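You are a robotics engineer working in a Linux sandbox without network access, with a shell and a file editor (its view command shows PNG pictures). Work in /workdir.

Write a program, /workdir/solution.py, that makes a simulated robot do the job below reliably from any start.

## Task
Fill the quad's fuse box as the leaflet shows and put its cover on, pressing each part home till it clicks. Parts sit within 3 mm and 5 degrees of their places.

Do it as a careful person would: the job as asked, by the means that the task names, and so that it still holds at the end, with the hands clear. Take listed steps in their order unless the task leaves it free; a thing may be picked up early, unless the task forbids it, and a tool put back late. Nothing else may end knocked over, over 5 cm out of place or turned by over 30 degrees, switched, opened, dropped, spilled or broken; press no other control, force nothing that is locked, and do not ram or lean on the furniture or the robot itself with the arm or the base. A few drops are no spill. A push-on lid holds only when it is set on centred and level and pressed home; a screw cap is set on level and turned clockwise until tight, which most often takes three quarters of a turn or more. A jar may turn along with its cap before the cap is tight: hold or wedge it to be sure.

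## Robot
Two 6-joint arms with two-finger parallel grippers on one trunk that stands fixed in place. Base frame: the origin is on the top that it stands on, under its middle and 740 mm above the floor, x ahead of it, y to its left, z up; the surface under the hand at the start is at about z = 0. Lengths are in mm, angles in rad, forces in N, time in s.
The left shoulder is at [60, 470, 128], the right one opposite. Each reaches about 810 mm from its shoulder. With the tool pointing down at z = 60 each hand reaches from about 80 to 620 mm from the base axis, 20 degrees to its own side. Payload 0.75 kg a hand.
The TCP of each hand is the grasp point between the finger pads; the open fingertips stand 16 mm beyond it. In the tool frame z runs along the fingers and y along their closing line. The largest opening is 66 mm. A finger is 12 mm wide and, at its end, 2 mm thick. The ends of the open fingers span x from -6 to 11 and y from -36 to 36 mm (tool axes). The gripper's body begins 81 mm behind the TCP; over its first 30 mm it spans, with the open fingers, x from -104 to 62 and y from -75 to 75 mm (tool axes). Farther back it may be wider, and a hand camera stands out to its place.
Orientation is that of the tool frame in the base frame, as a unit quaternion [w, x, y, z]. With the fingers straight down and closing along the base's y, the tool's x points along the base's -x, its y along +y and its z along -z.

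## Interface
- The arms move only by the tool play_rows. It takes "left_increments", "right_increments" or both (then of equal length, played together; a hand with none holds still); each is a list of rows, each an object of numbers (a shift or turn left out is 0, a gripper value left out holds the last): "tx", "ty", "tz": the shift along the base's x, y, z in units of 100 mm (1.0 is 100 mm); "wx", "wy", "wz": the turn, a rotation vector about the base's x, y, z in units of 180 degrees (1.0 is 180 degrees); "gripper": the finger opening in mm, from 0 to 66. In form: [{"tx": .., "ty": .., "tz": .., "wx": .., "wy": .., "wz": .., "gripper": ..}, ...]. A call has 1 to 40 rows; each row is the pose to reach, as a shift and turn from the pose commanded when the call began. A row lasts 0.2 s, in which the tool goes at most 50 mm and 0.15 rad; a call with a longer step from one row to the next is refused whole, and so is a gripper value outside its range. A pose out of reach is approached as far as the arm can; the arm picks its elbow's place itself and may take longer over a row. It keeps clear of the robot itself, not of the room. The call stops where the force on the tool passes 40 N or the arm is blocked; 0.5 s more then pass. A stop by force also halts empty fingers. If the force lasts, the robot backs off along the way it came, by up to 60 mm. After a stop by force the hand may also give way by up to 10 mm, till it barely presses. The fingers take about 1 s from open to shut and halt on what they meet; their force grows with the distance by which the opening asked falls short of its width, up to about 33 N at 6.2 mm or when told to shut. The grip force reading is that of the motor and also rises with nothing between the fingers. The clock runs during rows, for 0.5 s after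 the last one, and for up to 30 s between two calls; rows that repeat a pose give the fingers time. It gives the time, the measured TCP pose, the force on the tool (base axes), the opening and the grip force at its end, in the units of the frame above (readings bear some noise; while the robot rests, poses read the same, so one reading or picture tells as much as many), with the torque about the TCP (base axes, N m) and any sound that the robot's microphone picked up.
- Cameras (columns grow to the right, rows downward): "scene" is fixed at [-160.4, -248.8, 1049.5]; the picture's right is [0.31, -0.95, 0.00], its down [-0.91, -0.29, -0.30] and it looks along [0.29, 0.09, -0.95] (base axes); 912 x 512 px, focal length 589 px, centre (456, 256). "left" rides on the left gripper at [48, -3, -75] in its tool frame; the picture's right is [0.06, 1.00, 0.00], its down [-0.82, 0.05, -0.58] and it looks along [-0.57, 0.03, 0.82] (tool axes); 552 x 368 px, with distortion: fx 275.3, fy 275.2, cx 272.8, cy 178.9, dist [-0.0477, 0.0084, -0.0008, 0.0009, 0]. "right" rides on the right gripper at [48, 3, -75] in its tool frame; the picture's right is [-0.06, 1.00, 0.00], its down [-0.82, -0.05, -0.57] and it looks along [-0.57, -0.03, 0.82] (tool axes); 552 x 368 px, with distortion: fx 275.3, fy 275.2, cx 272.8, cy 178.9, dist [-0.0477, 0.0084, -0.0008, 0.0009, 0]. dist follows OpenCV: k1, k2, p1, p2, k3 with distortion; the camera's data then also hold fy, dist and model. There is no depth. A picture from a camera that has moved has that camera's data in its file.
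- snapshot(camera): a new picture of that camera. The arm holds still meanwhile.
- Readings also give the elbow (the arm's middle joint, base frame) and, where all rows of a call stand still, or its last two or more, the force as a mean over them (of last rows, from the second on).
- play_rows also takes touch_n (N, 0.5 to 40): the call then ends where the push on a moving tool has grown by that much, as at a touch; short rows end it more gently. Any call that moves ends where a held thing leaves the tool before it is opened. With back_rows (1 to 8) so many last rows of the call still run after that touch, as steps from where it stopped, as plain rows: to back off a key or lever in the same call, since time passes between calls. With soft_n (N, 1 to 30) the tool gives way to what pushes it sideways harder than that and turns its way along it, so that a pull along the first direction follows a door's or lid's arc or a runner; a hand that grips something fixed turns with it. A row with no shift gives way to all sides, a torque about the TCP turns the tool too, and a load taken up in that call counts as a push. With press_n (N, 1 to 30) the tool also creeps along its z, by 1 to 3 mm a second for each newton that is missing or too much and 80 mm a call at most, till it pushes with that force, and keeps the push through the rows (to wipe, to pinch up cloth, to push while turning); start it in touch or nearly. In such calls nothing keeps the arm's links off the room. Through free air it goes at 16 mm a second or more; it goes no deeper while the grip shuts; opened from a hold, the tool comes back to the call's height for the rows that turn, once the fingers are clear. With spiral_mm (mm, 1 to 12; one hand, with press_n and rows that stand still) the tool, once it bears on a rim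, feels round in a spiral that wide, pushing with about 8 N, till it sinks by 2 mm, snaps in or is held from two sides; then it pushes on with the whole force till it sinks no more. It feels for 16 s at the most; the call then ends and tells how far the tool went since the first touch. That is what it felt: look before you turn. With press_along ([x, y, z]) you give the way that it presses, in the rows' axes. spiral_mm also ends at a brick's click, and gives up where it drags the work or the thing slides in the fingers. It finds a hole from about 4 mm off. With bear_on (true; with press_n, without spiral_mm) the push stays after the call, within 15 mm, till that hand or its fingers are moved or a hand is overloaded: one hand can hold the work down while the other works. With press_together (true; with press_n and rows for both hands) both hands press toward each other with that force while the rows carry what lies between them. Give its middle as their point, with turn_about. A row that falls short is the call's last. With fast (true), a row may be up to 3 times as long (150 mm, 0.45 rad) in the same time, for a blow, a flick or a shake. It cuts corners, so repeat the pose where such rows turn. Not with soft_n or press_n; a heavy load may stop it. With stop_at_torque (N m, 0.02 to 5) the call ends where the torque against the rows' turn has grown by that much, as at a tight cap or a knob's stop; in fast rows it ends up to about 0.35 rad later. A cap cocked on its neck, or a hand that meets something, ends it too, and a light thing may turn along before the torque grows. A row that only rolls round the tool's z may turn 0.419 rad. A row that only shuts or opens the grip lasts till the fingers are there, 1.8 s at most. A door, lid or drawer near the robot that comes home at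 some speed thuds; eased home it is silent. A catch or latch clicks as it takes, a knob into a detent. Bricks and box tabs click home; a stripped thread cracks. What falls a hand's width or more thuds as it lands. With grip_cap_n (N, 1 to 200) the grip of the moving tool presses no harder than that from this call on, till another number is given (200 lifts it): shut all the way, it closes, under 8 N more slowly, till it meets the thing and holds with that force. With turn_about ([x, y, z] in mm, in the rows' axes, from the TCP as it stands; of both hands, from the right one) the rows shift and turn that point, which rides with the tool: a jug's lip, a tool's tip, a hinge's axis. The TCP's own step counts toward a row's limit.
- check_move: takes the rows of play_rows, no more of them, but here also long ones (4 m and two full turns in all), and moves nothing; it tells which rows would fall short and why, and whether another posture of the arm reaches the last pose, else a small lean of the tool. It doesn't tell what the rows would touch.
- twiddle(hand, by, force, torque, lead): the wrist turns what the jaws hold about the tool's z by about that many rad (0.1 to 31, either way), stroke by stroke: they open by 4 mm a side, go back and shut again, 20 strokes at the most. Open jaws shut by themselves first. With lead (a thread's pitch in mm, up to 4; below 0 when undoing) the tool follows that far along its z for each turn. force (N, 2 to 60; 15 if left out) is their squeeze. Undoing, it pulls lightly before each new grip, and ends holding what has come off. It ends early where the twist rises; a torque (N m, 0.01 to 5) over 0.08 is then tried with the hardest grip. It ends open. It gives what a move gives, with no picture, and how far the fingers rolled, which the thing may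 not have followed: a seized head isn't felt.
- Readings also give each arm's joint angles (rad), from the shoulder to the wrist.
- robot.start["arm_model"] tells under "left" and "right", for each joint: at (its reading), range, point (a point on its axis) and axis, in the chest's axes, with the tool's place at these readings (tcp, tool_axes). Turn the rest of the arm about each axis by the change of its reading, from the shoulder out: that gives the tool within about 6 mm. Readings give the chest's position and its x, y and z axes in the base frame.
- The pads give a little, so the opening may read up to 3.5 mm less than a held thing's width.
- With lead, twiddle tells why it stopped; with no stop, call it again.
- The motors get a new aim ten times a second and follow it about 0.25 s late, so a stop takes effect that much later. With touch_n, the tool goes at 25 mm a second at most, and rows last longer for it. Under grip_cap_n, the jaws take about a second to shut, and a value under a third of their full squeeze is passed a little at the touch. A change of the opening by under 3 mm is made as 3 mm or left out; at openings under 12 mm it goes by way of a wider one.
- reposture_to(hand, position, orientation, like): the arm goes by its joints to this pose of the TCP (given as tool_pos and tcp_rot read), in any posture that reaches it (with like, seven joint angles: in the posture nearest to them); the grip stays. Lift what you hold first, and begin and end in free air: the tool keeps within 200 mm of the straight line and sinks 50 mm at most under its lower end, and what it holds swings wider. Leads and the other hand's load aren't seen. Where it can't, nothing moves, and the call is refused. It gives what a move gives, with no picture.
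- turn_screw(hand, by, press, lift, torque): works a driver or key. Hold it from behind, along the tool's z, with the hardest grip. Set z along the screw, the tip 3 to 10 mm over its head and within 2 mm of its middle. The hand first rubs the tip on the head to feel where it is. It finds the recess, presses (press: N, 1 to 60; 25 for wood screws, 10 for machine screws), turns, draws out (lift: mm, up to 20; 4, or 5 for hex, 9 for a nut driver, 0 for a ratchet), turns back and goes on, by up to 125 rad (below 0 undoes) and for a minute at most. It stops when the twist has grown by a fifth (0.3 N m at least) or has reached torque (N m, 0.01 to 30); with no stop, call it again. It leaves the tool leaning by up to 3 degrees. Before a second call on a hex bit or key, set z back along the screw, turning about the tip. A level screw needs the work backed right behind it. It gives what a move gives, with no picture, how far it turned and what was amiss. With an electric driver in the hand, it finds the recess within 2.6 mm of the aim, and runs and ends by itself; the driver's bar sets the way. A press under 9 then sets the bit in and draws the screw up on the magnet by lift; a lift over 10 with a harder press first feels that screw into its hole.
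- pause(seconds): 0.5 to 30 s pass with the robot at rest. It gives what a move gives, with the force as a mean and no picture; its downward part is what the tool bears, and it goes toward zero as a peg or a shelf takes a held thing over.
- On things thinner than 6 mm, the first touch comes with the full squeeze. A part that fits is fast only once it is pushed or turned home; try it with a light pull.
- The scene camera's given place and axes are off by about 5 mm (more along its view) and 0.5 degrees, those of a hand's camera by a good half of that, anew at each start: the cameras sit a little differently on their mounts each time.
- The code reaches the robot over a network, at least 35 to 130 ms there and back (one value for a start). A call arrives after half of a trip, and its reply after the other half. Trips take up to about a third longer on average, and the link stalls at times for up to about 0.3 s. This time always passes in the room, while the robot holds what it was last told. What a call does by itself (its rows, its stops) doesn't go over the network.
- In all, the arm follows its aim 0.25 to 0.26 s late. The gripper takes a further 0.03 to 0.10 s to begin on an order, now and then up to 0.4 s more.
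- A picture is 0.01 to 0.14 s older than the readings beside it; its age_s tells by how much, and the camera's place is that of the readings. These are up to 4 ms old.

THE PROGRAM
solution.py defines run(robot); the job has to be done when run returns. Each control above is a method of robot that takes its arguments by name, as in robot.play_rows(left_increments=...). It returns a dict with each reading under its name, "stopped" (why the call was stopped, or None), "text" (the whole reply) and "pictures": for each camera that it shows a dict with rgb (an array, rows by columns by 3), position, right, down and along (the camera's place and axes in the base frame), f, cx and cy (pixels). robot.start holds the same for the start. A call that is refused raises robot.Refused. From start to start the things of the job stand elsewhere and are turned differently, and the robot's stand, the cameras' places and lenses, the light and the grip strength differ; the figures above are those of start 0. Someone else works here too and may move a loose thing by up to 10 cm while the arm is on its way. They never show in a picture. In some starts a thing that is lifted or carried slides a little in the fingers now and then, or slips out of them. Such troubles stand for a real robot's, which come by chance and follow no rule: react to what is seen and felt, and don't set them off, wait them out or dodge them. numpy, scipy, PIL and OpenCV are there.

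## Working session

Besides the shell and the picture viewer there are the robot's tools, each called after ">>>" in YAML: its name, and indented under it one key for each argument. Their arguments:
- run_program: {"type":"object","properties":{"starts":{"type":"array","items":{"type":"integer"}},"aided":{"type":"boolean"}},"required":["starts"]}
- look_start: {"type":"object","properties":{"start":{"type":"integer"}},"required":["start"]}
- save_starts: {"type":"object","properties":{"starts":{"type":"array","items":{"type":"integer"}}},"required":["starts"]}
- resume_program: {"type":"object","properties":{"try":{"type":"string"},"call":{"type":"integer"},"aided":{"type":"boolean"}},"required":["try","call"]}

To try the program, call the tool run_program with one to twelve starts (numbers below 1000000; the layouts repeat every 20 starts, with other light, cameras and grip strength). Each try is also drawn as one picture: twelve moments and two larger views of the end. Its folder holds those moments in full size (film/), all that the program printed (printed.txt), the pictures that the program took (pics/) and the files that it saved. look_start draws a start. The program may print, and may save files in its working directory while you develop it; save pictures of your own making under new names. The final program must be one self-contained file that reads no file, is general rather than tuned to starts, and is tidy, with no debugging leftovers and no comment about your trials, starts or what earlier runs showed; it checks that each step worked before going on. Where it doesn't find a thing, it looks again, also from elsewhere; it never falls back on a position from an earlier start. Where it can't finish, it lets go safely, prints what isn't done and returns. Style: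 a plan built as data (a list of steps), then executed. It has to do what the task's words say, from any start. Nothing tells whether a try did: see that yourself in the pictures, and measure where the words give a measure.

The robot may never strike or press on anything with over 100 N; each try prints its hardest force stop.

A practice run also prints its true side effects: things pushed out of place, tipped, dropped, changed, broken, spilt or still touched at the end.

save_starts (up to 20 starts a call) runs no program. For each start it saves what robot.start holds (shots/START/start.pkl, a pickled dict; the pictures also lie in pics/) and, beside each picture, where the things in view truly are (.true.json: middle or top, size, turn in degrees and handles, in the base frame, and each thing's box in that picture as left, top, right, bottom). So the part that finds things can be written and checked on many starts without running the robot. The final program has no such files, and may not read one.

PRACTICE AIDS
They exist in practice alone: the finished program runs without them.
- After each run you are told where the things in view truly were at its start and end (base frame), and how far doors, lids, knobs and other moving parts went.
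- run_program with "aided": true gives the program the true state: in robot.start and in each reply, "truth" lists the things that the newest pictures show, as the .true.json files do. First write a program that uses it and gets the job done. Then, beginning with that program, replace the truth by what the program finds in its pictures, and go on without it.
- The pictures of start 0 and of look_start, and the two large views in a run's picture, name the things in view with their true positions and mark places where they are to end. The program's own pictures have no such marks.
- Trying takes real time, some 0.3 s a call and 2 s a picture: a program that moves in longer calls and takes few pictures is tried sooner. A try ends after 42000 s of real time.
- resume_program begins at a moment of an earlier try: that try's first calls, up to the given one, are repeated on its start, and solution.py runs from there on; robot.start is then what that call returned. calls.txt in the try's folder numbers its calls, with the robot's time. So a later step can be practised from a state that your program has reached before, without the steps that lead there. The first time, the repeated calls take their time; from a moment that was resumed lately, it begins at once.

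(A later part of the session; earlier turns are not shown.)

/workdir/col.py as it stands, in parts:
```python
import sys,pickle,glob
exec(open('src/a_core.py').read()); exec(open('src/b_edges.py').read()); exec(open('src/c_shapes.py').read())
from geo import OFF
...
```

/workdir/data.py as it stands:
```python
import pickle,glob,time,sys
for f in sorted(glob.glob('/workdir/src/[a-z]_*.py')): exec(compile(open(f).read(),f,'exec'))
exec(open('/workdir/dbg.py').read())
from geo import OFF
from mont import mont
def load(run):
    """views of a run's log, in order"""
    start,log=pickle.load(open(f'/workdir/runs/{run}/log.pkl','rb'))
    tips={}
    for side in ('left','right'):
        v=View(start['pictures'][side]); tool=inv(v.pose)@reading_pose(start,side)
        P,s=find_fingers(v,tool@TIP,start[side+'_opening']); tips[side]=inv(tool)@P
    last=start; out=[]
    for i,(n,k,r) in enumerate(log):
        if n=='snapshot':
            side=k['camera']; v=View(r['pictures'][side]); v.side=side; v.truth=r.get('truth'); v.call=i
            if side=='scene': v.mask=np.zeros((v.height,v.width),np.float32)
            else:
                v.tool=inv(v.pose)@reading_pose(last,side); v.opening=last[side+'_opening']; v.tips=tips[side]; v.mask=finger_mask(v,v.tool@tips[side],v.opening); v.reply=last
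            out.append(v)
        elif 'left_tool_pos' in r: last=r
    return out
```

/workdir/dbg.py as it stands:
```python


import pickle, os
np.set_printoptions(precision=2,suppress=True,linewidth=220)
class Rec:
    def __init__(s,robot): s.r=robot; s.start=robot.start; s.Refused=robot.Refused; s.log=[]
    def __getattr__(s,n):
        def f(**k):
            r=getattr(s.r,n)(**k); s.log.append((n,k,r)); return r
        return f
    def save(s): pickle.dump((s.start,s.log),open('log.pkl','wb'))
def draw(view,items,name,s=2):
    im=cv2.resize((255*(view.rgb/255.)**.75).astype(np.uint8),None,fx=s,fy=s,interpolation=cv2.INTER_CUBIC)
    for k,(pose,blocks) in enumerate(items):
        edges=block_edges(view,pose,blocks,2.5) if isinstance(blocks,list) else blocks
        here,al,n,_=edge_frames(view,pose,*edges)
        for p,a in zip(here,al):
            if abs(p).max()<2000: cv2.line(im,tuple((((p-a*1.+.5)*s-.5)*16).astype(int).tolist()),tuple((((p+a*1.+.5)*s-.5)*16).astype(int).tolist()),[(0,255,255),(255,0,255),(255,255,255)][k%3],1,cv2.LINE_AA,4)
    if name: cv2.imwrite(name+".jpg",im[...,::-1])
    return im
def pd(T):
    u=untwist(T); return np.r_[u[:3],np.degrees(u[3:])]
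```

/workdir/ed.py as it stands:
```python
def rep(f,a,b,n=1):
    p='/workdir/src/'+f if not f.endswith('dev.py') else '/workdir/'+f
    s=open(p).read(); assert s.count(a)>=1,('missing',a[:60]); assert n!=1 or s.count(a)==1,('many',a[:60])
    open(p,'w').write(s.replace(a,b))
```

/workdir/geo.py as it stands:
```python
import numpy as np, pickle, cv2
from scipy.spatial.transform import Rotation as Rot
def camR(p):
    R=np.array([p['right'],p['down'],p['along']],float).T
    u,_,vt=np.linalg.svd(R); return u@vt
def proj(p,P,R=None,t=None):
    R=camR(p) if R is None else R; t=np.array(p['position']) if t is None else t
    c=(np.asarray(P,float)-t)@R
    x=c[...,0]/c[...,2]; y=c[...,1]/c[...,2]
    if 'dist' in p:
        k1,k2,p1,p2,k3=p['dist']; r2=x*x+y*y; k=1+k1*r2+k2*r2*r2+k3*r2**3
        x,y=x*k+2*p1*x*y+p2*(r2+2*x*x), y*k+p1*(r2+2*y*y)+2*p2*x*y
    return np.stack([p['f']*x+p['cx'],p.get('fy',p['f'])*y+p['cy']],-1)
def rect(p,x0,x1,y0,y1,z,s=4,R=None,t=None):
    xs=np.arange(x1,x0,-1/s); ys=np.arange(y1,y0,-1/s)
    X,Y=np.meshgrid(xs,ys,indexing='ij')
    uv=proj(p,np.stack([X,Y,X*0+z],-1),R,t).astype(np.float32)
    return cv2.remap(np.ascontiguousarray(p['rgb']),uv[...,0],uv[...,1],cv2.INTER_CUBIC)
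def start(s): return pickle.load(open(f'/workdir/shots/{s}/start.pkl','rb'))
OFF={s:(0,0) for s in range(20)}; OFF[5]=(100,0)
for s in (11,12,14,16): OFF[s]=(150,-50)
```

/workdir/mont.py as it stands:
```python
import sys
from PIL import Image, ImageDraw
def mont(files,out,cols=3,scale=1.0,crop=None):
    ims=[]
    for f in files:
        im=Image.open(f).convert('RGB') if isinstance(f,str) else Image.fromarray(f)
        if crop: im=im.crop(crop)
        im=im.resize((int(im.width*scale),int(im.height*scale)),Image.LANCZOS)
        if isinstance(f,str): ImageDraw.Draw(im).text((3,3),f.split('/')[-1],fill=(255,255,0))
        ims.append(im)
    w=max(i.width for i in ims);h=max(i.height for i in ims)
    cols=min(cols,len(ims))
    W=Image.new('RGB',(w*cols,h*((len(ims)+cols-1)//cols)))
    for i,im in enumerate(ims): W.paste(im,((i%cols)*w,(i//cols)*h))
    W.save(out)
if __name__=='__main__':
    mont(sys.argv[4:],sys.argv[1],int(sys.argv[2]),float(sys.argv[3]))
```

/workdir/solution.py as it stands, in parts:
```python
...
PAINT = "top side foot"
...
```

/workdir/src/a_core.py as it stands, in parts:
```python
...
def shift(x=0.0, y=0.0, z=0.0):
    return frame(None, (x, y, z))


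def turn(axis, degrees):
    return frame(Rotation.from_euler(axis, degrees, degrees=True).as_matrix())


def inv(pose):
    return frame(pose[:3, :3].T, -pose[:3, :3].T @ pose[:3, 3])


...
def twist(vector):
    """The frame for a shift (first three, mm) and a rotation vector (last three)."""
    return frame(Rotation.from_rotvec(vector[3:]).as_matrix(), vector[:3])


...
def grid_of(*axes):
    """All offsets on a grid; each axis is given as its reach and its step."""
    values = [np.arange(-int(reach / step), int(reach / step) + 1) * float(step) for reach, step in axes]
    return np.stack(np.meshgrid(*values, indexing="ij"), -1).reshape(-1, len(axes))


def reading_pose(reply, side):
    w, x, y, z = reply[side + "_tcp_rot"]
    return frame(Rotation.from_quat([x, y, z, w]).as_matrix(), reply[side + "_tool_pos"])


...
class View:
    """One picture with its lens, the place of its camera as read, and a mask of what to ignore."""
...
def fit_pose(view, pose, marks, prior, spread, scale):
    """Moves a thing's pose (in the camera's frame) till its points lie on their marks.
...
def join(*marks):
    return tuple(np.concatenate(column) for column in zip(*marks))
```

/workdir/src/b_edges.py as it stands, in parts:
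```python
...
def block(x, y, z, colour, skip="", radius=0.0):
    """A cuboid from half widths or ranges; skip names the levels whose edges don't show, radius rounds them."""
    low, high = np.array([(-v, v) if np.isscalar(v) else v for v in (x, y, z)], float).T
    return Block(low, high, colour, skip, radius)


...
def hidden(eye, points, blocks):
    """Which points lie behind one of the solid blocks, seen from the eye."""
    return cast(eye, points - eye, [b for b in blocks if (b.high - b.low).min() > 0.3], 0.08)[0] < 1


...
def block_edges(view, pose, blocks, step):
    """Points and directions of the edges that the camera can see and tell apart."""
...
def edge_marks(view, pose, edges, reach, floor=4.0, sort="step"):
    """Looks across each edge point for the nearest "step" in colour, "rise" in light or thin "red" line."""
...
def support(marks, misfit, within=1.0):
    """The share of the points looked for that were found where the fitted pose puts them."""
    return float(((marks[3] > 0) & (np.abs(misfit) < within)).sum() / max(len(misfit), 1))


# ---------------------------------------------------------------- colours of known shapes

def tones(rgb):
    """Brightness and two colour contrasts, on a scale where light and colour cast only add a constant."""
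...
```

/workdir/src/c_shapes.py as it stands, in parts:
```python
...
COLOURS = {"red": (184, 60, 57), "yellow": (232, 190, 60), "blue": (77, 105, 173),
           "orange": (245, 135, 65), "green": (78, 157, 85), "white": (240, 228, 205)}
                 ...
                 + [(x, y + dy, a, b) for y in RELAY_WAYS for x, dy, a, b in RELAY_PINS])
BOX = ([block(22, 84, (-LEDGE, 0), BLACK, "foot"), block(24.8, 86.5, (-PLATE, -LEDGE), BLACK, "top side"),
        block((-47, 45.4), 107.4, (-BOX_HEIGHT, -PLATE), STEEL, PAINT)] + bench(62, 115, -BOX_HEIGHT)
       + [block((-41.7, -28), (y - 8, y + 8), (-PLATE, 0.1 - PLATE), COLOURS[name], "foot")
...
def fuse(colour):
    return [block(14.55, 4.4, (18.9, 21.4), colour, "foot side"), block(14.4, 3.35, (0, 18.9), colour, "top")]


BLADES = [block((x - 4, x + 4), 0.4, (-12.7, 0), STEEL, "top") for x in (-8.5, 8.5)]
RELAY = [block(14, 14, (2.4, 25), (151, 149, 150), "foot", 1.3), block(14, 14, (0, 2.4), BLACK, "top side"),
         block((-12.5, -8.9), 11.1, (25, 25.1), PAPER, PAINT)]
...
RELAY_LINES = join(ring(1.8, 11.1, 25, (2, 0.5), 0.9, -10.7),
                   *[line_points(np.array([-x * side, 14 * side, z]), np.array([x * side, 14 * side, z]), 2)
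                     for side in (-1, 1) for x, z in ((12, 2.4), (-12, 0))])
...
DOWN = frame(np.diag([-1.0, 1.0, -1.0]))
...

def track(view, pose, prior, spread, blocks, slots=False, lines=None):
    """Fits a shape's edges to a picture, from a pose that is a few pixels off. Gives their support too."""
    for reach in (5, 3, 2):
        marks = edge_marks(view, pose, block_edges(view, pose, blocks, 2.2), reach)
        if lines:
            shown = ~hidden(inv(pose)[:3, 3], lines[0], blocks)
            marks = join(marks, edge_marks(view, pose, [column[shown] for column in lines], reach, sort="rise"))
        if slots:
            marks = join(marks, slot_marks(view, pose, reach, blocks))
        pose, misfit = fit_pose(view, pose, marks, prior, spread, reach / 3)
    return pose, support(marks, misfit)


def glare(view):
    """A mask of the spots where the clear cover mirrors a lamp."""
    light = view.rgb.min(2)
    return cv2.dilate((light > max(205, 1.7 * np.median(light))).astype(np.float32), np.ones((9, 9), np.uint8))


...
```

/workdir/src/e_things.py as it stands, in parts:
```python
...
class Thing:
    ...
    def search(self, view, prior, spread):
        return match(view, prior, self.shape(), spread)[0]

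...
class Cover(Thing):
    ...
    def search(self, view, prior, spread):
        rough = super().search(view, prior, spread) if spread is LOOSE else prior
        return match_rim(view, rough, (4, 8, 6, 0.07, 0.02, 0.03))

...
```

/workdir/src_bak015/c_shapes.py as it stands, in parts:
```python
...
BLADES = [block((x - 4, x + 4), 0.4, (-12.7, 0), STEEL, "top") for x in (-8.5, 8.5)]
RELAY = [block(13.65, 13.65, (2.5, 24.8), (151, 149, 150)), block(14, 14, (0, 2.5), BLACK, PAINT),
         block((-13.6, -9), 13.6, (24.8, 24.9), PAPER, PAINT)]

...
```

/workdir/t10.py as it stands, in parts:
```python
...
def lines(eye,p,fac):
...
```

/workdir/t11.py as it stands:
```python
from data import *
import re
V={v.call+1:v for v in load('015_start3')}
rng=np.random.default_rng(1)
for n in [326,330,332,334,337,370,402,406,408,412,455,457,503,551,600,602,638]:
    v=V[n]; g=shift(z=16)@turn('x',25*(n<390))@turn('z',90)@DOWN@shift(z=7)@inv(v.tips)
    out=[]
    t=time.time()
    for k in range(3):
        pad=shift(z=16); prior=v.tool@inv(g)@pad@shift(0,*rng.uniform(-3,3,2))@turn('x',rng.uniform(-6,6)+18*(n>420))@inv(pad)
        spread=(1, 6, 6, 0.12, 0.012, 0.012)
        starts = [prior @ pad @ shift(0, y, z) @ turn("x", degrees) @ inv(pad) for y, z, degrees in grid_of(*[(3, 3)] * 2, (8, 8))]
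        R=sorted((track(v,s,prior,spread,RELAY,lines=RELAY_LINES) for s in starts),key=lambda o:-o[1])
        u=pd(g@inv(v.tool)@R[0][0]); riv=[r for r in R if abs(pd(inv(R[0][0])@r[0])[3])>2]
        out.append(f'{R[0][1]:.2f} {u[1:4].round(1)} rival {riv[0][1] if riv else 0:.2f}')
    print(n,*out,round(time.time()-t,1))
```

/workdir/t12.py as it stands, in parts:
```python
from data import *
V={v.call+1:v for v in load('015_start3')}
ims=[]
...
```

View /workdir/v/a.png

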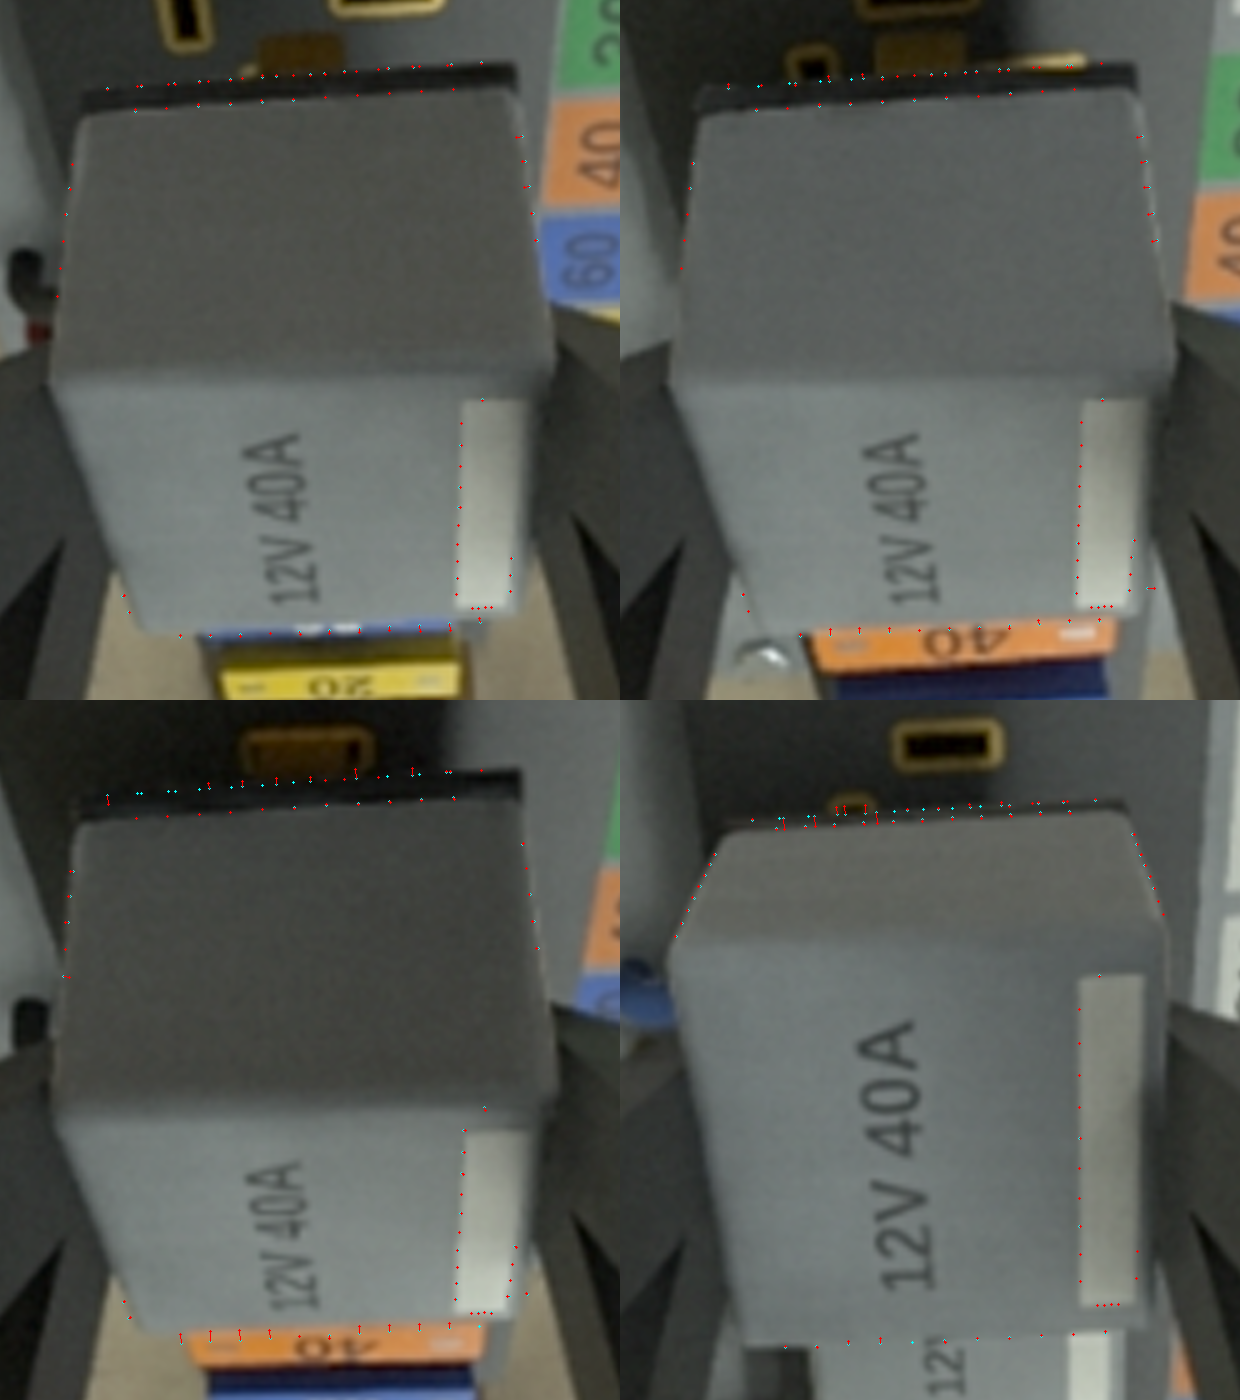

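```bash
cd /workdir; python - <<'E'
from ed import rep
rep('c_shapes.py','BLACK, "top side"),\n         block((-12.5','BLACK, PAINT),\n         block((-12.5')
E
sed -i 's/    v=V\[n\]; g=/    v=V[n]; v.mask[:]=0; g=/' t11.py; python t11.py
```

```text
326 0.91 [ 1.1 -0.2  0.4] rival 0.63 0.91 [ 1.1 -0.2  0.4] rival 0.60 0.91 [ 1.1 -0.2  0.4] rival 0.59 1.2
330 0.86 [ 1.2 -0.4  0.4] rival 0.83 0.86 [ 2.3 -0.7  4.4] rival 0.86 0.86 [ 1.2 -0.4  0.3] rival 0.85 1.2
332 0.84 [ 1.1 -0.3  0.1] rival 0.73 0.84 [ 1.1 -0.2  0.2] rival 0.72 0.85 [ 1.1 -0.1  0.3] rival 0.73 1.2
334 0.86 [ 1.6 -0.4  4.4] rival 0.81 0.88 [ 1.7 -0.7  3.9] rival 0.81 0.87 [ 1.7 -0.4  4.3] rival 0.81 1.2
337 0.83 [ 1.8 -0.3  0.5] rival 0.65 0.85 [ 1.6 -0.1  0.3] rival 0.72 0.86 [ 1.7 -0.2  0.2] rival 0.62 1.2
370 0.78 [-0.1  0.5 -4.3] rival 0.71 0.77 [-0.1  0.5 -4.3] rival 0.71 0.77 [-0.1  0.5 -4.4] rival 0.74 1.2
402 0.96 [-0.3 -0.9 -0.8] rival 0.56 0.96 [-0.3 -0.9 -0.8] rival 0.77 0.96 [-0.3 -0.9 -0.8] rival 0.56 1.3
406 0.91 [-0.1 -1.3 -0.7] rival 0.68 0.90 [-0.1 -1.3 -0.7] rival 0.68 0.89 [-0.1 -1.4 -0.8] rival 0.70 1.3
408 0.87 [-0.4 -0.9 -0.8] rival 0.70 0.88 [-0.5 -0.8 -0.7] rival 0.70 0.87 [-0.5 -0.9 -0.8] rival 0.70 1.2
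412 0.81 [-0.3 -0.  -0.4] rival 0.62 0.83 [-0.3 -0.2 -0.4] rival 0.61 0.81 [-0.3 -0.1 -0.4] rival 0.61 1.2
455 0.96 [ 3.8  4.1 26.9] rival 0.69 0.96 [ 3.8  4.1 26.9] rival 0.69 0.96 [ 3.8  4.2 27. ] rival 0.81 1.1
457 0.94 [ 4.   3.7 26.9] rival 0.62 0.93 [ 4.   3.8 27.1] rival 0.51 0.93 [ 3.9  3.7 26.8] rival 0.78 1.1
503 0.74 [ 5.3  2.4 26.6] rival 0.62 0.89 [ 2.5  3.7 22.3] rival 0.78 0.89 [ 2.5  3.7 22.2] rival 0.74 1.1
551 0.96 [ 2.1  4.7 20. ] rival 0.79 0.94 [ 2.1  4.7 20.1] rival 0.83 0.96 [ 2.1  4.7 20. ] rival 0.81 1.1
600 0.81 [ 1.9  5.1 14.2] rival 0.79 0.81 [ 1.9  5.  14.2] rival 0.75 0.81 [ 1.9  5.1 14.2] rival 0.79 1.1
602 0.84 [ 1.7  5.  14.1] rival 0.57 0.92 [ 1.7  4.9 13.9] rival 0.64 0.59 [ 3.8  1.3 12.4] rival 0.59 1.1
638 0.84 [ 1.7  5.6 12.3] rival 0.75 0.84 [ 1.7  5.6 12.3] rival 0.60 0.84 [ 1.7  5.6 12.3] rival 0.62 1.2
```

```bash
cd /workdir; cat > t11.py <<'E'
from data import *
V={v.call+1:v for v in load('015_start3')}
rng=np.random.default_rng(1)
def track2(view, pose, prior, spread, blocks, lines, W):
    for reach in (5, 3, 2):
        marks = edge_marks(view, pose, block_edges(view, pose, blocks, 2.2), reach)
        shown = ~hidden(inv(pose)[:3, 3], lines[0], blocks)
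        m2=edge_marks(view, pose, [column[shown] for column in lines], reach, 8, sort="rise")
        marks = join(marks, *[m2]*W)
        pose, misfit = fit_pose(view, pose, marks, prior, spread, reach / 3)
    return pose, float((marks[3]/(1+(misfit/.6)**2)).mean()), support(marks,misfit)
for n in [326,330,332,334,337,370,402,406,408,412,455,503,551,600,602,638]:
    v=V[n]; v.mask[:]=0; g=shift(z=16)@turn('x',25*(n<390))@turn('z',90)@DOWN@shift(z=7)@inv(v.tips)
    out=[]
    for W in (1,2):
        pad=shift(z=16); prior=v.tool@inv(g)@pad@turn('x',18*(n>420))@inv(pad)
        spread=(1, 6, 6, 0.12, 0.012, 0.012)
        starts = [prior @ pad @ shift(0, y, z) @ turn("x", degrees) @ inv(pad) for y, z, degrees in grid_of(*[(4, 2)] * 2, (8, 4))]
        R=sorted((track2(v,s,prior,spread,RELAY,RELAY_LINES,W) for s in starts),key=lambda o:-o[1])
        u=pd(g@inv(v.tool)@R[0][0]); riv=[r for r in R if abs(pd(inv(R[0][0])@r[0])[3])>2]
        out.append(f'{R[0][1]:.2f} ({R[0][2]:.2f}) {u[1:4].round(1)} rival {riv[0][1] if riv else 0:.2f} n {sum(r[1]>R[0][1]-.03 for r in R)}  |')
    print(n,*out)
E
python t11.py
```

```text
326 0.80 (0.91) [ 1.1 -0.2  0.4] rival 0.51 n 51  | 0.85 (0.94) [ 1.  -0.1  0.4] rival 0.63 n 48  |
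330 0.71 (0.84) [ 1.2 -0.4  0.3] rival 0.64 n 49  | 0.75 (0.88) [ 1.2 -0.3  0.4] rival 0.68 n 50  |
332 0.65 (0.81) [ 1.1 -0.2  0.2] rival 0.53 n 34  | 0.70 (0.83) [ 1.  -0.   0.4] rival 0.57 n 37  |
334 0.68 (0.81) [ 0.6 -0.2  0.4] rival 0.65 n 30  | 0.75 (0.87) [ 0.6 -0.1  0.5] rival 0.70 n 37  |
337 0.68 (0.80) [ 1.8 -0.3  0.5] rival 0.58 n 9  | 0.73 (0.84) [ 1.8 -0.3  0.5] rival 0.56 n 35  |
370 0.60 (0.76) [-0.1  0.5 -4.4] rival 0.55 n 30  | 0.63 (0.75) [-0.1  0.6 -4.1] rival 0.59 n 26  |
402 0.79 (0.96) [-0.3 -0.9 -0.8] rival 0.69 n 53  | 0.84 (0.98) [-0.3 -0.8 -0.8] rival 0.51 n 56  |
406 0.70 (0.89) [-0.1 -1.4 -0.8] rival 0.55 n 32  | 0.74 (0.88) [-0.2 -0.8 -0.4] rival 0.70 n 35  |
408 0.71 (0.82) [-0.4 -0.9 -0.8] rival 0.58 n 31  | 0.76 (0.84) [-0.4 -0.9 -0.8] rival 0.61 n 29  |
412 0.68 (0.80) [-0.3 -0.1 -0.4] rival 0.59 n 52  | 0.71 (0.83) [-0.2 -0.4 -0.4] rival 0.62 n 53  |
455 0.84 (0.96) [ 3.9  4.2 27.1] rival 0.68 n 21  | 0.88 (0.97) [ 3.9  4.2 27.1] rival 0.78 n 27  |
503 0.82 (0.89) [ 2.5  3.7 22.2] rival 0.61 n 23  | 0.86 (0.92) [ 2.6  3.7 22.4] rival 0.67 n 30  |
551 0.82 (0.94) [ 2.1  4.7 20.1] rival 0.66 n 14  | 0.86 (0.97) [ 2.1  4.7 19.9] rival 0.69 n 20  |
600 0.73 (0.81) [ 1.9  5.1 14.2] rival 0.66 n 11  | 0.84 (0.91) [ 2.2  5.  14.6] rival 0.66 n 2  |
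602 0.78 (0.84) [ 1.7  5.  14.1] rival 0.69 n 8  | 0.78 (0.82) [ 1.8  5.  14.1] rival 0.72 n 14  |
638 0.79 (0.84) [ 1.7  5.6 12.3] rival 0.63 n 16  | 0.78 (0.82) [ 1.7  5.6 12.3] rival 0.65 n 29  |
```

```bash
cd /workdir; python - <<'E'
from ed import rep
rep('b_edges.py','''

# ---------------------------------------------------------------- colours''','''

def closeness(marks, misfit):
    """Like the support, but faint marks and those that lie a little off count less."""
    return float((marks[3] / (1 + (misfit / 0.6) ** 2)).sum() / max(len(misfit), 1))


# ---------------------------------------------------------------- colours''')
C='c_shapes.py'
rep(C,'blocks, slots=False, lines=None):','blocks, slots=False):')
rep(C,'''        if lines:
            shown = ~hidden(inv(pose)[:3, 3], lines[0], blocks)
            marks = join(marks, edge_marks(view, pose, [column[shown] for column in lines], reach, sort="rise"))
''','')
rep(C,'''def glare(view):''','''def track_part(view, pose, prior, spread, blocks):
    """Fits a fuse or a relay in the fingers; a relay's own markings count double, as no background spoils them."""
    for reach in (5, 3, 2):
        marks = edge_marks(view, pose, block_edges(view, pose, blocks, 2.2), reach)
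        if blocks[0] is RELAY[0]:
            shown = ~hidden(inv(pose)[:3, 3], RELAY_LINES[0], blocks)
            lines = edge_marks(view, pose, [column[shown] for column in RELAY_LINES], reach, 8, "rise")
            marks = join(marks, lines, lines)
        pose, misfit = fit_pose(view, pose, marks, prior, spread, reach / 3)
    return pose, closeness(marks, misfit)


def glare(view):''')
E
cat > t11.py <<'E'
from data import *
import re
V={v.call+1:v for v in load('015_start3')}
for l in open('runs/015_start3/notes.txt'):
  if ' feel ' in l and 'fuse' in l:
    n=int(l.split()[0]); col=l.split()[2]; u=np.array(re.search(r'\[(.*)\]',l)[1].split(),float); v=V[n]; v.mask[:]=0
    best=None
    if ' F ' in l:
      pad=shift(z=15); spread=(1, 6, 6, 0.12, 0.012, 0.012); shape=fuse(COLOURS[col])+BLADES
      g=max((shift(z=15)@turn('x',-le)@turn('z',-90)@DOWN@shift(z=7)@inv(v.tips) for le in (0,10,15,20,25,30)),key=lambda g:track_part(v,*[v.tool@inv(g)@twist(np.r_[u[:3],np.radians(u[3:])])]*2,(.1,.1,.1,.001,.001,.001),shape)[1])
    prior=v.tool@inv(g)
    starts = [prior @ pad @ shift(0, y, z) @ turn("x", degrees) @ inv(pad) for y, z, degrees in grid_of(*[(3, 3)] * 2, (8, 8))]
    R=sorted((track_part(v,s,prior,spread,shape) for s in starts),key=lambda o:-o[1])
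    w=pd(g@inv(v.tool)@R[0][0]); riv=[r for r in R if abs(pd(inv(R[0][0])@r[0])[3])>2]
    print(n,col,l.split()[5],u[1:4],f'{R[0][1]:.2f} {w[1:4].round(1)} rival {riv[0][1] if riv else 0:.2f} n {sum(r[1]>R[0][1]-.03 for r in R)}')
E
python t11.py
```

```text
31 yellow 0.93 [ 0.2 -0.6  0.1] 0.85 [-1.  -0.5  0. ] rival 0.63 n 2
35 yellow 1.00 [ 0.3 -0.5  0.1] 0.90 [-1.2 -0.3 -0.1] rival 0.67 n 3
37 yellow 1.00 [ 0.3 -0.3  0.1] 0.88 [-0.9 -0.2  0.1] rival 0.66 n 2
39 yellow 1.00 [ 0.3 -0.3  0. ] 0.93 [-0.7 -0.4 -0. ] rival 0.67 n 2
43 yellow 0.86 [ 0.3 -0.5  0.4] 0.77 [-0.3 -0.4  0.4] rival 0.67 n 3
51 yellow 0.98 [ 0.4 -0.3  0.5] 0.87 [-0.6  0.2  0.2] rival 0.74 n 2
83 red 0.98 [-0.6  0.3  0. ] 0.87 [-1.6  0.6 -0.1] rival 0.68 n 3
87 red 0.98 [-0.5  0.4  0.2] 0.86 [-1.3  0.2  0.2] rival 0.64 n 2
89 red 0.98 [-0.4  0.6  0.1] 0.89 [-1.3  0.5  0. ] rival 0.63 n 2
91 red 0.98 [-0.4  0.6 -0. ] 0.87 [-1.6  0.6 -0.2] rival 0.64 n 3
94 red 0.97 [-0.4  0.3  0.6] 0.80 [-1.6  0.4  0.5] rival 0.66 n 3
102 red 0.98 [-0.5  0.6 -0. ] 0.74 [-1.4  0.5  0.3] rival 0.63 n 2
135 green 0.96 [ 0.  -1.4 -0. ] 0.77 [-1.1 -1.4 -0.1] rival 0.59 n 3
139 green 0.99 [ 0.3 -1.  -0.4] 0.77 [-0.6 -1.1 -0.5] rival 0.52 n 5
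141 green 0.97 [ 0.5 -0.7 -0.4] 0.78 [-0.4 -0.7 -0.5] rival 0.52 n 3
143 green 1.00 [ 0.5 -0.6 -0.4] 0.80 [-0.4 -0.8 -0.5] rival 0.54 n 5
147 green 0.99 [ 0.4 -0.9 -0.4] 0.84 [-0.6 -0.6 -0.4] rival 0.70 n 2
157 green 1.00 [ 0.8 -0.6  0.8] 0.84 [-0.2 -0.4  0.9] rival 0.60 n 4
184 orange 0.97 [0.  0.2 0.7] 0.75 [-0.9  0.7  0.6] rival 0.56 n 6
188 orange 1.00 [0.1 0.2 0.7] 0.83 [-0.9  0.4  0.1] rival 0.63 n 5
190 orange 1.00 [0.2 0.2 0.8] 0.82 [-0.8  0.3  0.7] rival 0.54 n 5
192 orange 1.00 [0.1 0.2 0.8] 0.82 [-1.  -0.   0.7] rival 0.56 n 4
194 orange 0.91 [0.2 0.1 1.6] 0.76 [-0.7  0.3 -0.1] rival 0.63 n 3
201 orange 1.00 [ 0.1  0.5 -0.1] 0.79 [-0.7  0.7 -0.2] rival 0.64 n 4
231 blue 1.00 [-0.  -1.5  0.3] 0.91 [-0.6 -1.1  0.3] rival 0.64 n 2
235 blue 0.98 [ 0.1 -1.4  0.4] 0.88 [-1.  -1.1  0.4] rival 0.64 n 2
237 blue 0.98 [ 0.1 -1.4  0.5] 0.85 [-0.9 -1.7  0.6] rival 0.62 n 1
239 blue 0.97 [ 0.1 -1.3  0.4] 0.86 [-0.8 -1.3  0.3] rival 0.65 n 1
243 blue 0.98 [ 0.1 -1.6  0.9] 0.82 [-1.  -1.5  0.8] rival 0.65 n 2
252 blue 0.98 [-0.  -1.5  0.4] 0.81 [-1.2 -1.9  0.7] rival 0.63 n 2
```

```bash
cd /workdir; cat > t12.py <<'E'
from data import *
V={v.call+1:v for v in load('015_start3')}
ims=[]
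for n,col,u in [(35,'yellow',(0,.3,-.5)),(87,'red',(0,-.5,.4))]:
    v=V[n]; v.mask[:]=0; shape=fuse(COLOURS[col])+BLADES
    for le in (0,10,15,20,25):
        g=shift(z=15)@turn('x',-le)@turn('z',-90)@DOWN@shift(z=7)@inv(v.tips); P=v.tool@inv(g)@shift(*u)
        Q,s=track_part(v,P,P,(1,6,6,.12,.012,.012),shape); print(n,le,round(s,2),pd(g@inv(v.tool)@Q))
        if s>.8: ims.append(draw(v,[(Q,shape)],None,5)[200:900,1030:1650])
mont(ims,'v/a.png',2,.8)
E
python t12.py; head -30 runs/015_start3/notes.txt | tail -8 | cut -c1-140
```

```text
35 0 0.48 [-0.04 -0.79 -3.79  2.6   0.4   0.21]
35 10 0.37 [-0.15  0.25 -2.38  2.77 -0.19 -0.18]
35 15 0.34 [ 0.08 -0.21 -1.93  1.05 -0.3   0.34]
35 20 0.41 [-0.19  0.39  0.46  0.11  1.21  0.12]
35 25 0.4 [-0.26 -0.53  0.33 -3.2   1.32 -0.53]
87 0 0.86 [ 0.32 -1.33  0.2   0.18  0.08 -0.07]
87 10 0.53 [ 0.42 -0.82  1.07 -2.31 -0.46  0.06]
87 15 0.4 [ 0.21 -0.75  0.02  0.9   0.41 -0.5 ]
87 20 0.41 [ 0.53  0.87  1.23  0.82 -0.35  0.02]
87 25 0.44 [ 0.35 -1.17  0.12 -1.27  0.1  -0.36]
37 hover [ 0.7 -0.2] h 38.9 [-0.1 0.1 0.1] [-0. 7. -2.] ([129.0, -48.0, 78.0], 0, -90.0)
39 feel yellow fuse s 1.00 [-0.1 0.3 -0.3 0. 0.4 0.3] 28.1
39 see fuse box m 1.80 w 4 [ 0.3 -0.2 -0.3 -0.1 0. 0. ]
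39 hover [-1.6 0.6] h 26.4 [ 0.1 -0. 0. ] [ 1. -2. 2.] ([127.0, -47.0, 65.0], 0, -90.0)
43 feel yellow fuse s 0.86 [-0. 0.3 -0.5 0.4 0.2 0.3] 28.1
43 see fuse box m 1.76 w 1 [-0.1 -0.4 -0.2 -0. 0.1 0.1]
43 hover [0.5 0.4] h 17.2 [ 0.4 -0.1 -0. ] [ 0. -6. -0.] ([128.0, -47.0, 56.0], 0, -90.0)
44 sink [0. 0.] [-0.1 -0.2] h 16.6 [0.1 0.1 0.1] [ 1. -7. 0.] ([128.0, -48.0, 55.0], 1, -90.0)
```

View /workdir/v/a.png

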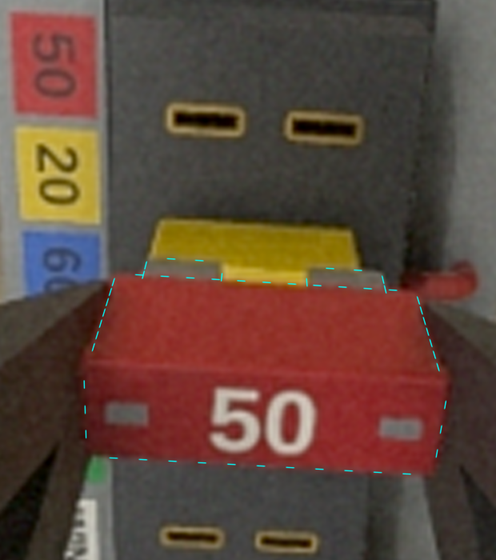

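```bash
cd /workdir; python - <<'E'
from data import *
start,log=pickle.load(open('runs/015_start3/log.pkl','rb'))
V={v.call+1:v for v in load('015_start3')}
for n in (31,35,37,39,43,87,326,330,332,334,337,402,406):
    v=V[n]; m=inv(View(start['pictures'][v.side]).pose)@reading_pose(start,v.side)
    r=log[n-1][2]
    print(n,v.side,pd(inv(m)@v.tool).round(2), [k for k in r if k not in('truth',)][:12] if n==31 else '')
print({k:v for k,v in start['pictures']['left'].items() if k!='rgb'}); print({k:v for k,v in log[34][2]['pictures']['left'].items() if k!='rgb'}, log[33][2]['left_tool_pos'],log[33][2]['left_tcp_rot'])
E
```

```text
31 left [ 1.16  0.08  0.12 -0.07  0.06 -0.09] ['stopped', 'text', 'taken', 'pictures']
35 left [ 1.37 -0.18  0.2  -0.12  0.19 -0.08] 
37 left [ 1.25  0.13  0.09 -0.06  0.03 -0.03] 
39 left [ 0.99 -0.04 -0.11 -0.08  0.06 -0.07] 
43 left [ 0.65  0.16  0.08 -0.04  0.03 -0.02] 
87 left [ 0.83 -0.27 -0.2   0.01  0.02 -0.06] 
326 right [ 1.27 -0.19  0.13 -0.01 -0.04 -0.03] 
330 right [ 1.33 -0.06 -0.23  0.09  0.02  0.11] 
332 right [ 1.33 -0.16  0.08  0.07  0.06  0.14] 
334 right [ 0.98 -0.22 -0.14 -0.09 -0.02  0.05] 
337 right [ 1.83  0.04 -0.2   0.01 -0.02  0.1 ] 
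402 right [ 1.41 -0.25  0.17  0.05  0.1   0.07] 
406 right [ 1.54  0.07 -0.22  0.11  0.07  0.14] 
{'position': array([272.9, 147.8, 296.3]), 'right': array([-0.06,  1.  ,  0.01]), 'down': array([0.82, 0.04, 0.57]), 'along': array([ 0.57,  0.04, -0.82]), 'f': 275.3, 'cx': 272.8, 'cy': 178.9, 'fy': 275.2, 'dist': array([-0.05,  0.01, -0.  ,  0.  ,  0.  ]), 'model': 'radial', 'age_s': 0.038}
{'position': array([142.1,   9.5, 195.2]), 'right': array([ 0.99,  0.11, -0.  ]), 'down': array([ 0.09, -0.81,  0.58]), 'along': array([ 0.06, -0.58, -0.81]), 'f': 275.3, 'cx': 272.8, 'cy': 178.9, 'fy': 275.2, 'dist': array([-0.05,  0.01, -0.  ,  0.  ,  0.  ]), 'model': 'radial', 'age_s': 0.03} [147.5, -37.8, 120.5] [0.003, 0.689, 0.725, -0.003]
```

```bash
cd /workdir; python - <<'E'
from data import *
for run in ('015_start3','014_start16','010_start2'):
  start,log=pickle.load(open(f'runs/{run}/log.pkl','rb'))
  R={}
  for v in load(run):
    if v.side=='scene': continue
    m=inv(View(start['pictures'][v.side]).pose)@reading_pose(start,v.side)
    R.setdefault((v.side,round(v.opening/4)*4),[]).append(pd(inv(m)@v.tool))
  for k in sorted(R): print(run,k,len(R[k]),np.mean(R[k],0).round(2),np.std(R[k],0).round(2))
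print(log[0][2]['text'][:900] if log[0][0]=='play_rows' else '')
print([r['text'] for n,k,r in log if n=='snapshot'][2])
E
```

```text
015_start3 ('left', 28) 30 [ 0.98 -0.04  0.01 -0.05  0.08 -0.05] [0.16 0.19 0.22 0.05 0.05 0.05]
015_start3 ('left', 44) 15 [ 0.96  0.04 -0.01 -0.07  0.08 -0.05] [0.17 0.14 0.22 0.06 0.05 0.06]
015_start3 ('left', 64) 2 [ 1.12  0.07  0.11 -0.07  0.07 -0.08] [0.16 0.05 0.34 0.01 0.03 0.01]
015_start3 ('right', 28) 28 [ 1.59 -0.14  0.12  0.06  0.01  0.07] [0.26 0.14 0.2  0.05 0.05 0.04]
015_start3 ('right', 40) 6 [ 1.45 -0.16 -0.02  0.05  0.    0.05] [0.12 0.15 0.13 0.08 0.04 0.02]
015_start3 ('right', 48) 11 [ 1.59 -0.05  0.15  0.04  0.02  0.05] [0.13 0.15 0.13 0.03 0.06 0.03]
015_start3 ('right', 64) 5 [ 1.63 -0.11 -0.    0.06 -0.01  0.11] [0.23 0.15 0.18 0.07 0.05 0.04]
014_start16 ('right', 48) 10 [-1.26  0.62  0.04  0.09 -0.04  0.02] [0.18 0.2  0.21 0.04 0.05 0.06]
014_start16 ('right', 68) 3 [-1.36  0.61 -0.03  0.13 -0.04 -0.02] [0.14 0.03 0.12 0.02 0.02 0.03]
010_start2 ('left', 0) 2 [ 0.42  0.23 -0.38  0.09  0.13  0.  ] [0.02 0.08 0.05 0.03 0.03 0.01]
010_start2 ('left', 28) 27 [ 0.4   0.27 -0.1   0.05  0.12 -0.02] [0.13 0.21 0.16 0.05 0.05 0.04]
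010_start2 ('left', 44) 15 [ 0.47  0.22 -0.23  0.02  0.09 -0.02] [0.15 0.19 0.17 0.06 0.04 0.04]
010_start2 ('left', 64) 4 [ 0.46  0.34 -0.32  0.06  0.12  0.05] [0.17 0.19 0.08 0.04 0.06 0.07]
010_start2 ('right', 28) 10 [ 0.54  0.18 -0.2   0.04 -0.03  0.01] [0.14 0.14 0.2  0.04 0.04 0.05]
010_start2 ('right', 40) 6 [ 0.49  0.25 -0.35  0.06 -0.01 -0.03] [0.16 0.17 0.21 0.07 0.04 0.04]
t: 5.4
left_tool_pos: [251.4, 400.5, 324.6]
left_tcp_rot: [-0.005, 0.707, 0.708, -0.012]
left_force: [2.0, -1.9, 3.2]
left_torque: [-0.01, -0.09, 0.03]
left_opening: 66.0
left_grasp_force: 0.1
left_joint angles: [0.33, -0.445, 0.0, 1.676, 0.019, 1.93, -1.232]
left_elbow: [-11.0, 494.0, 424.1]
right_tool_pos: [306.5, -177.0, 259.5]
right_tcp_rot: [-0.004, -0.001, 1.0, -0.002]
right_force: [-0.6, -0.2, -0.2]
right_torque: [0.05, 0.01, 0.01]
right_opening: 66.0
right_grasp_force: 0.0
right_joint angles: [0.869, 0.093, 0.0, 1.351, 0.003, 1.707, 0.866]
right_elbow: [116.0, -402.8, 421.0]
left joints allow a turn about the tool's z of: [1.745, -4.189]
chest position: [0.2, -0.0, 128.0]
chest axes: [[1.0, 0.0, 0.0], [0.0, 1.0, 0.0], [0.0, 0.0, 1.0]]
taken
```

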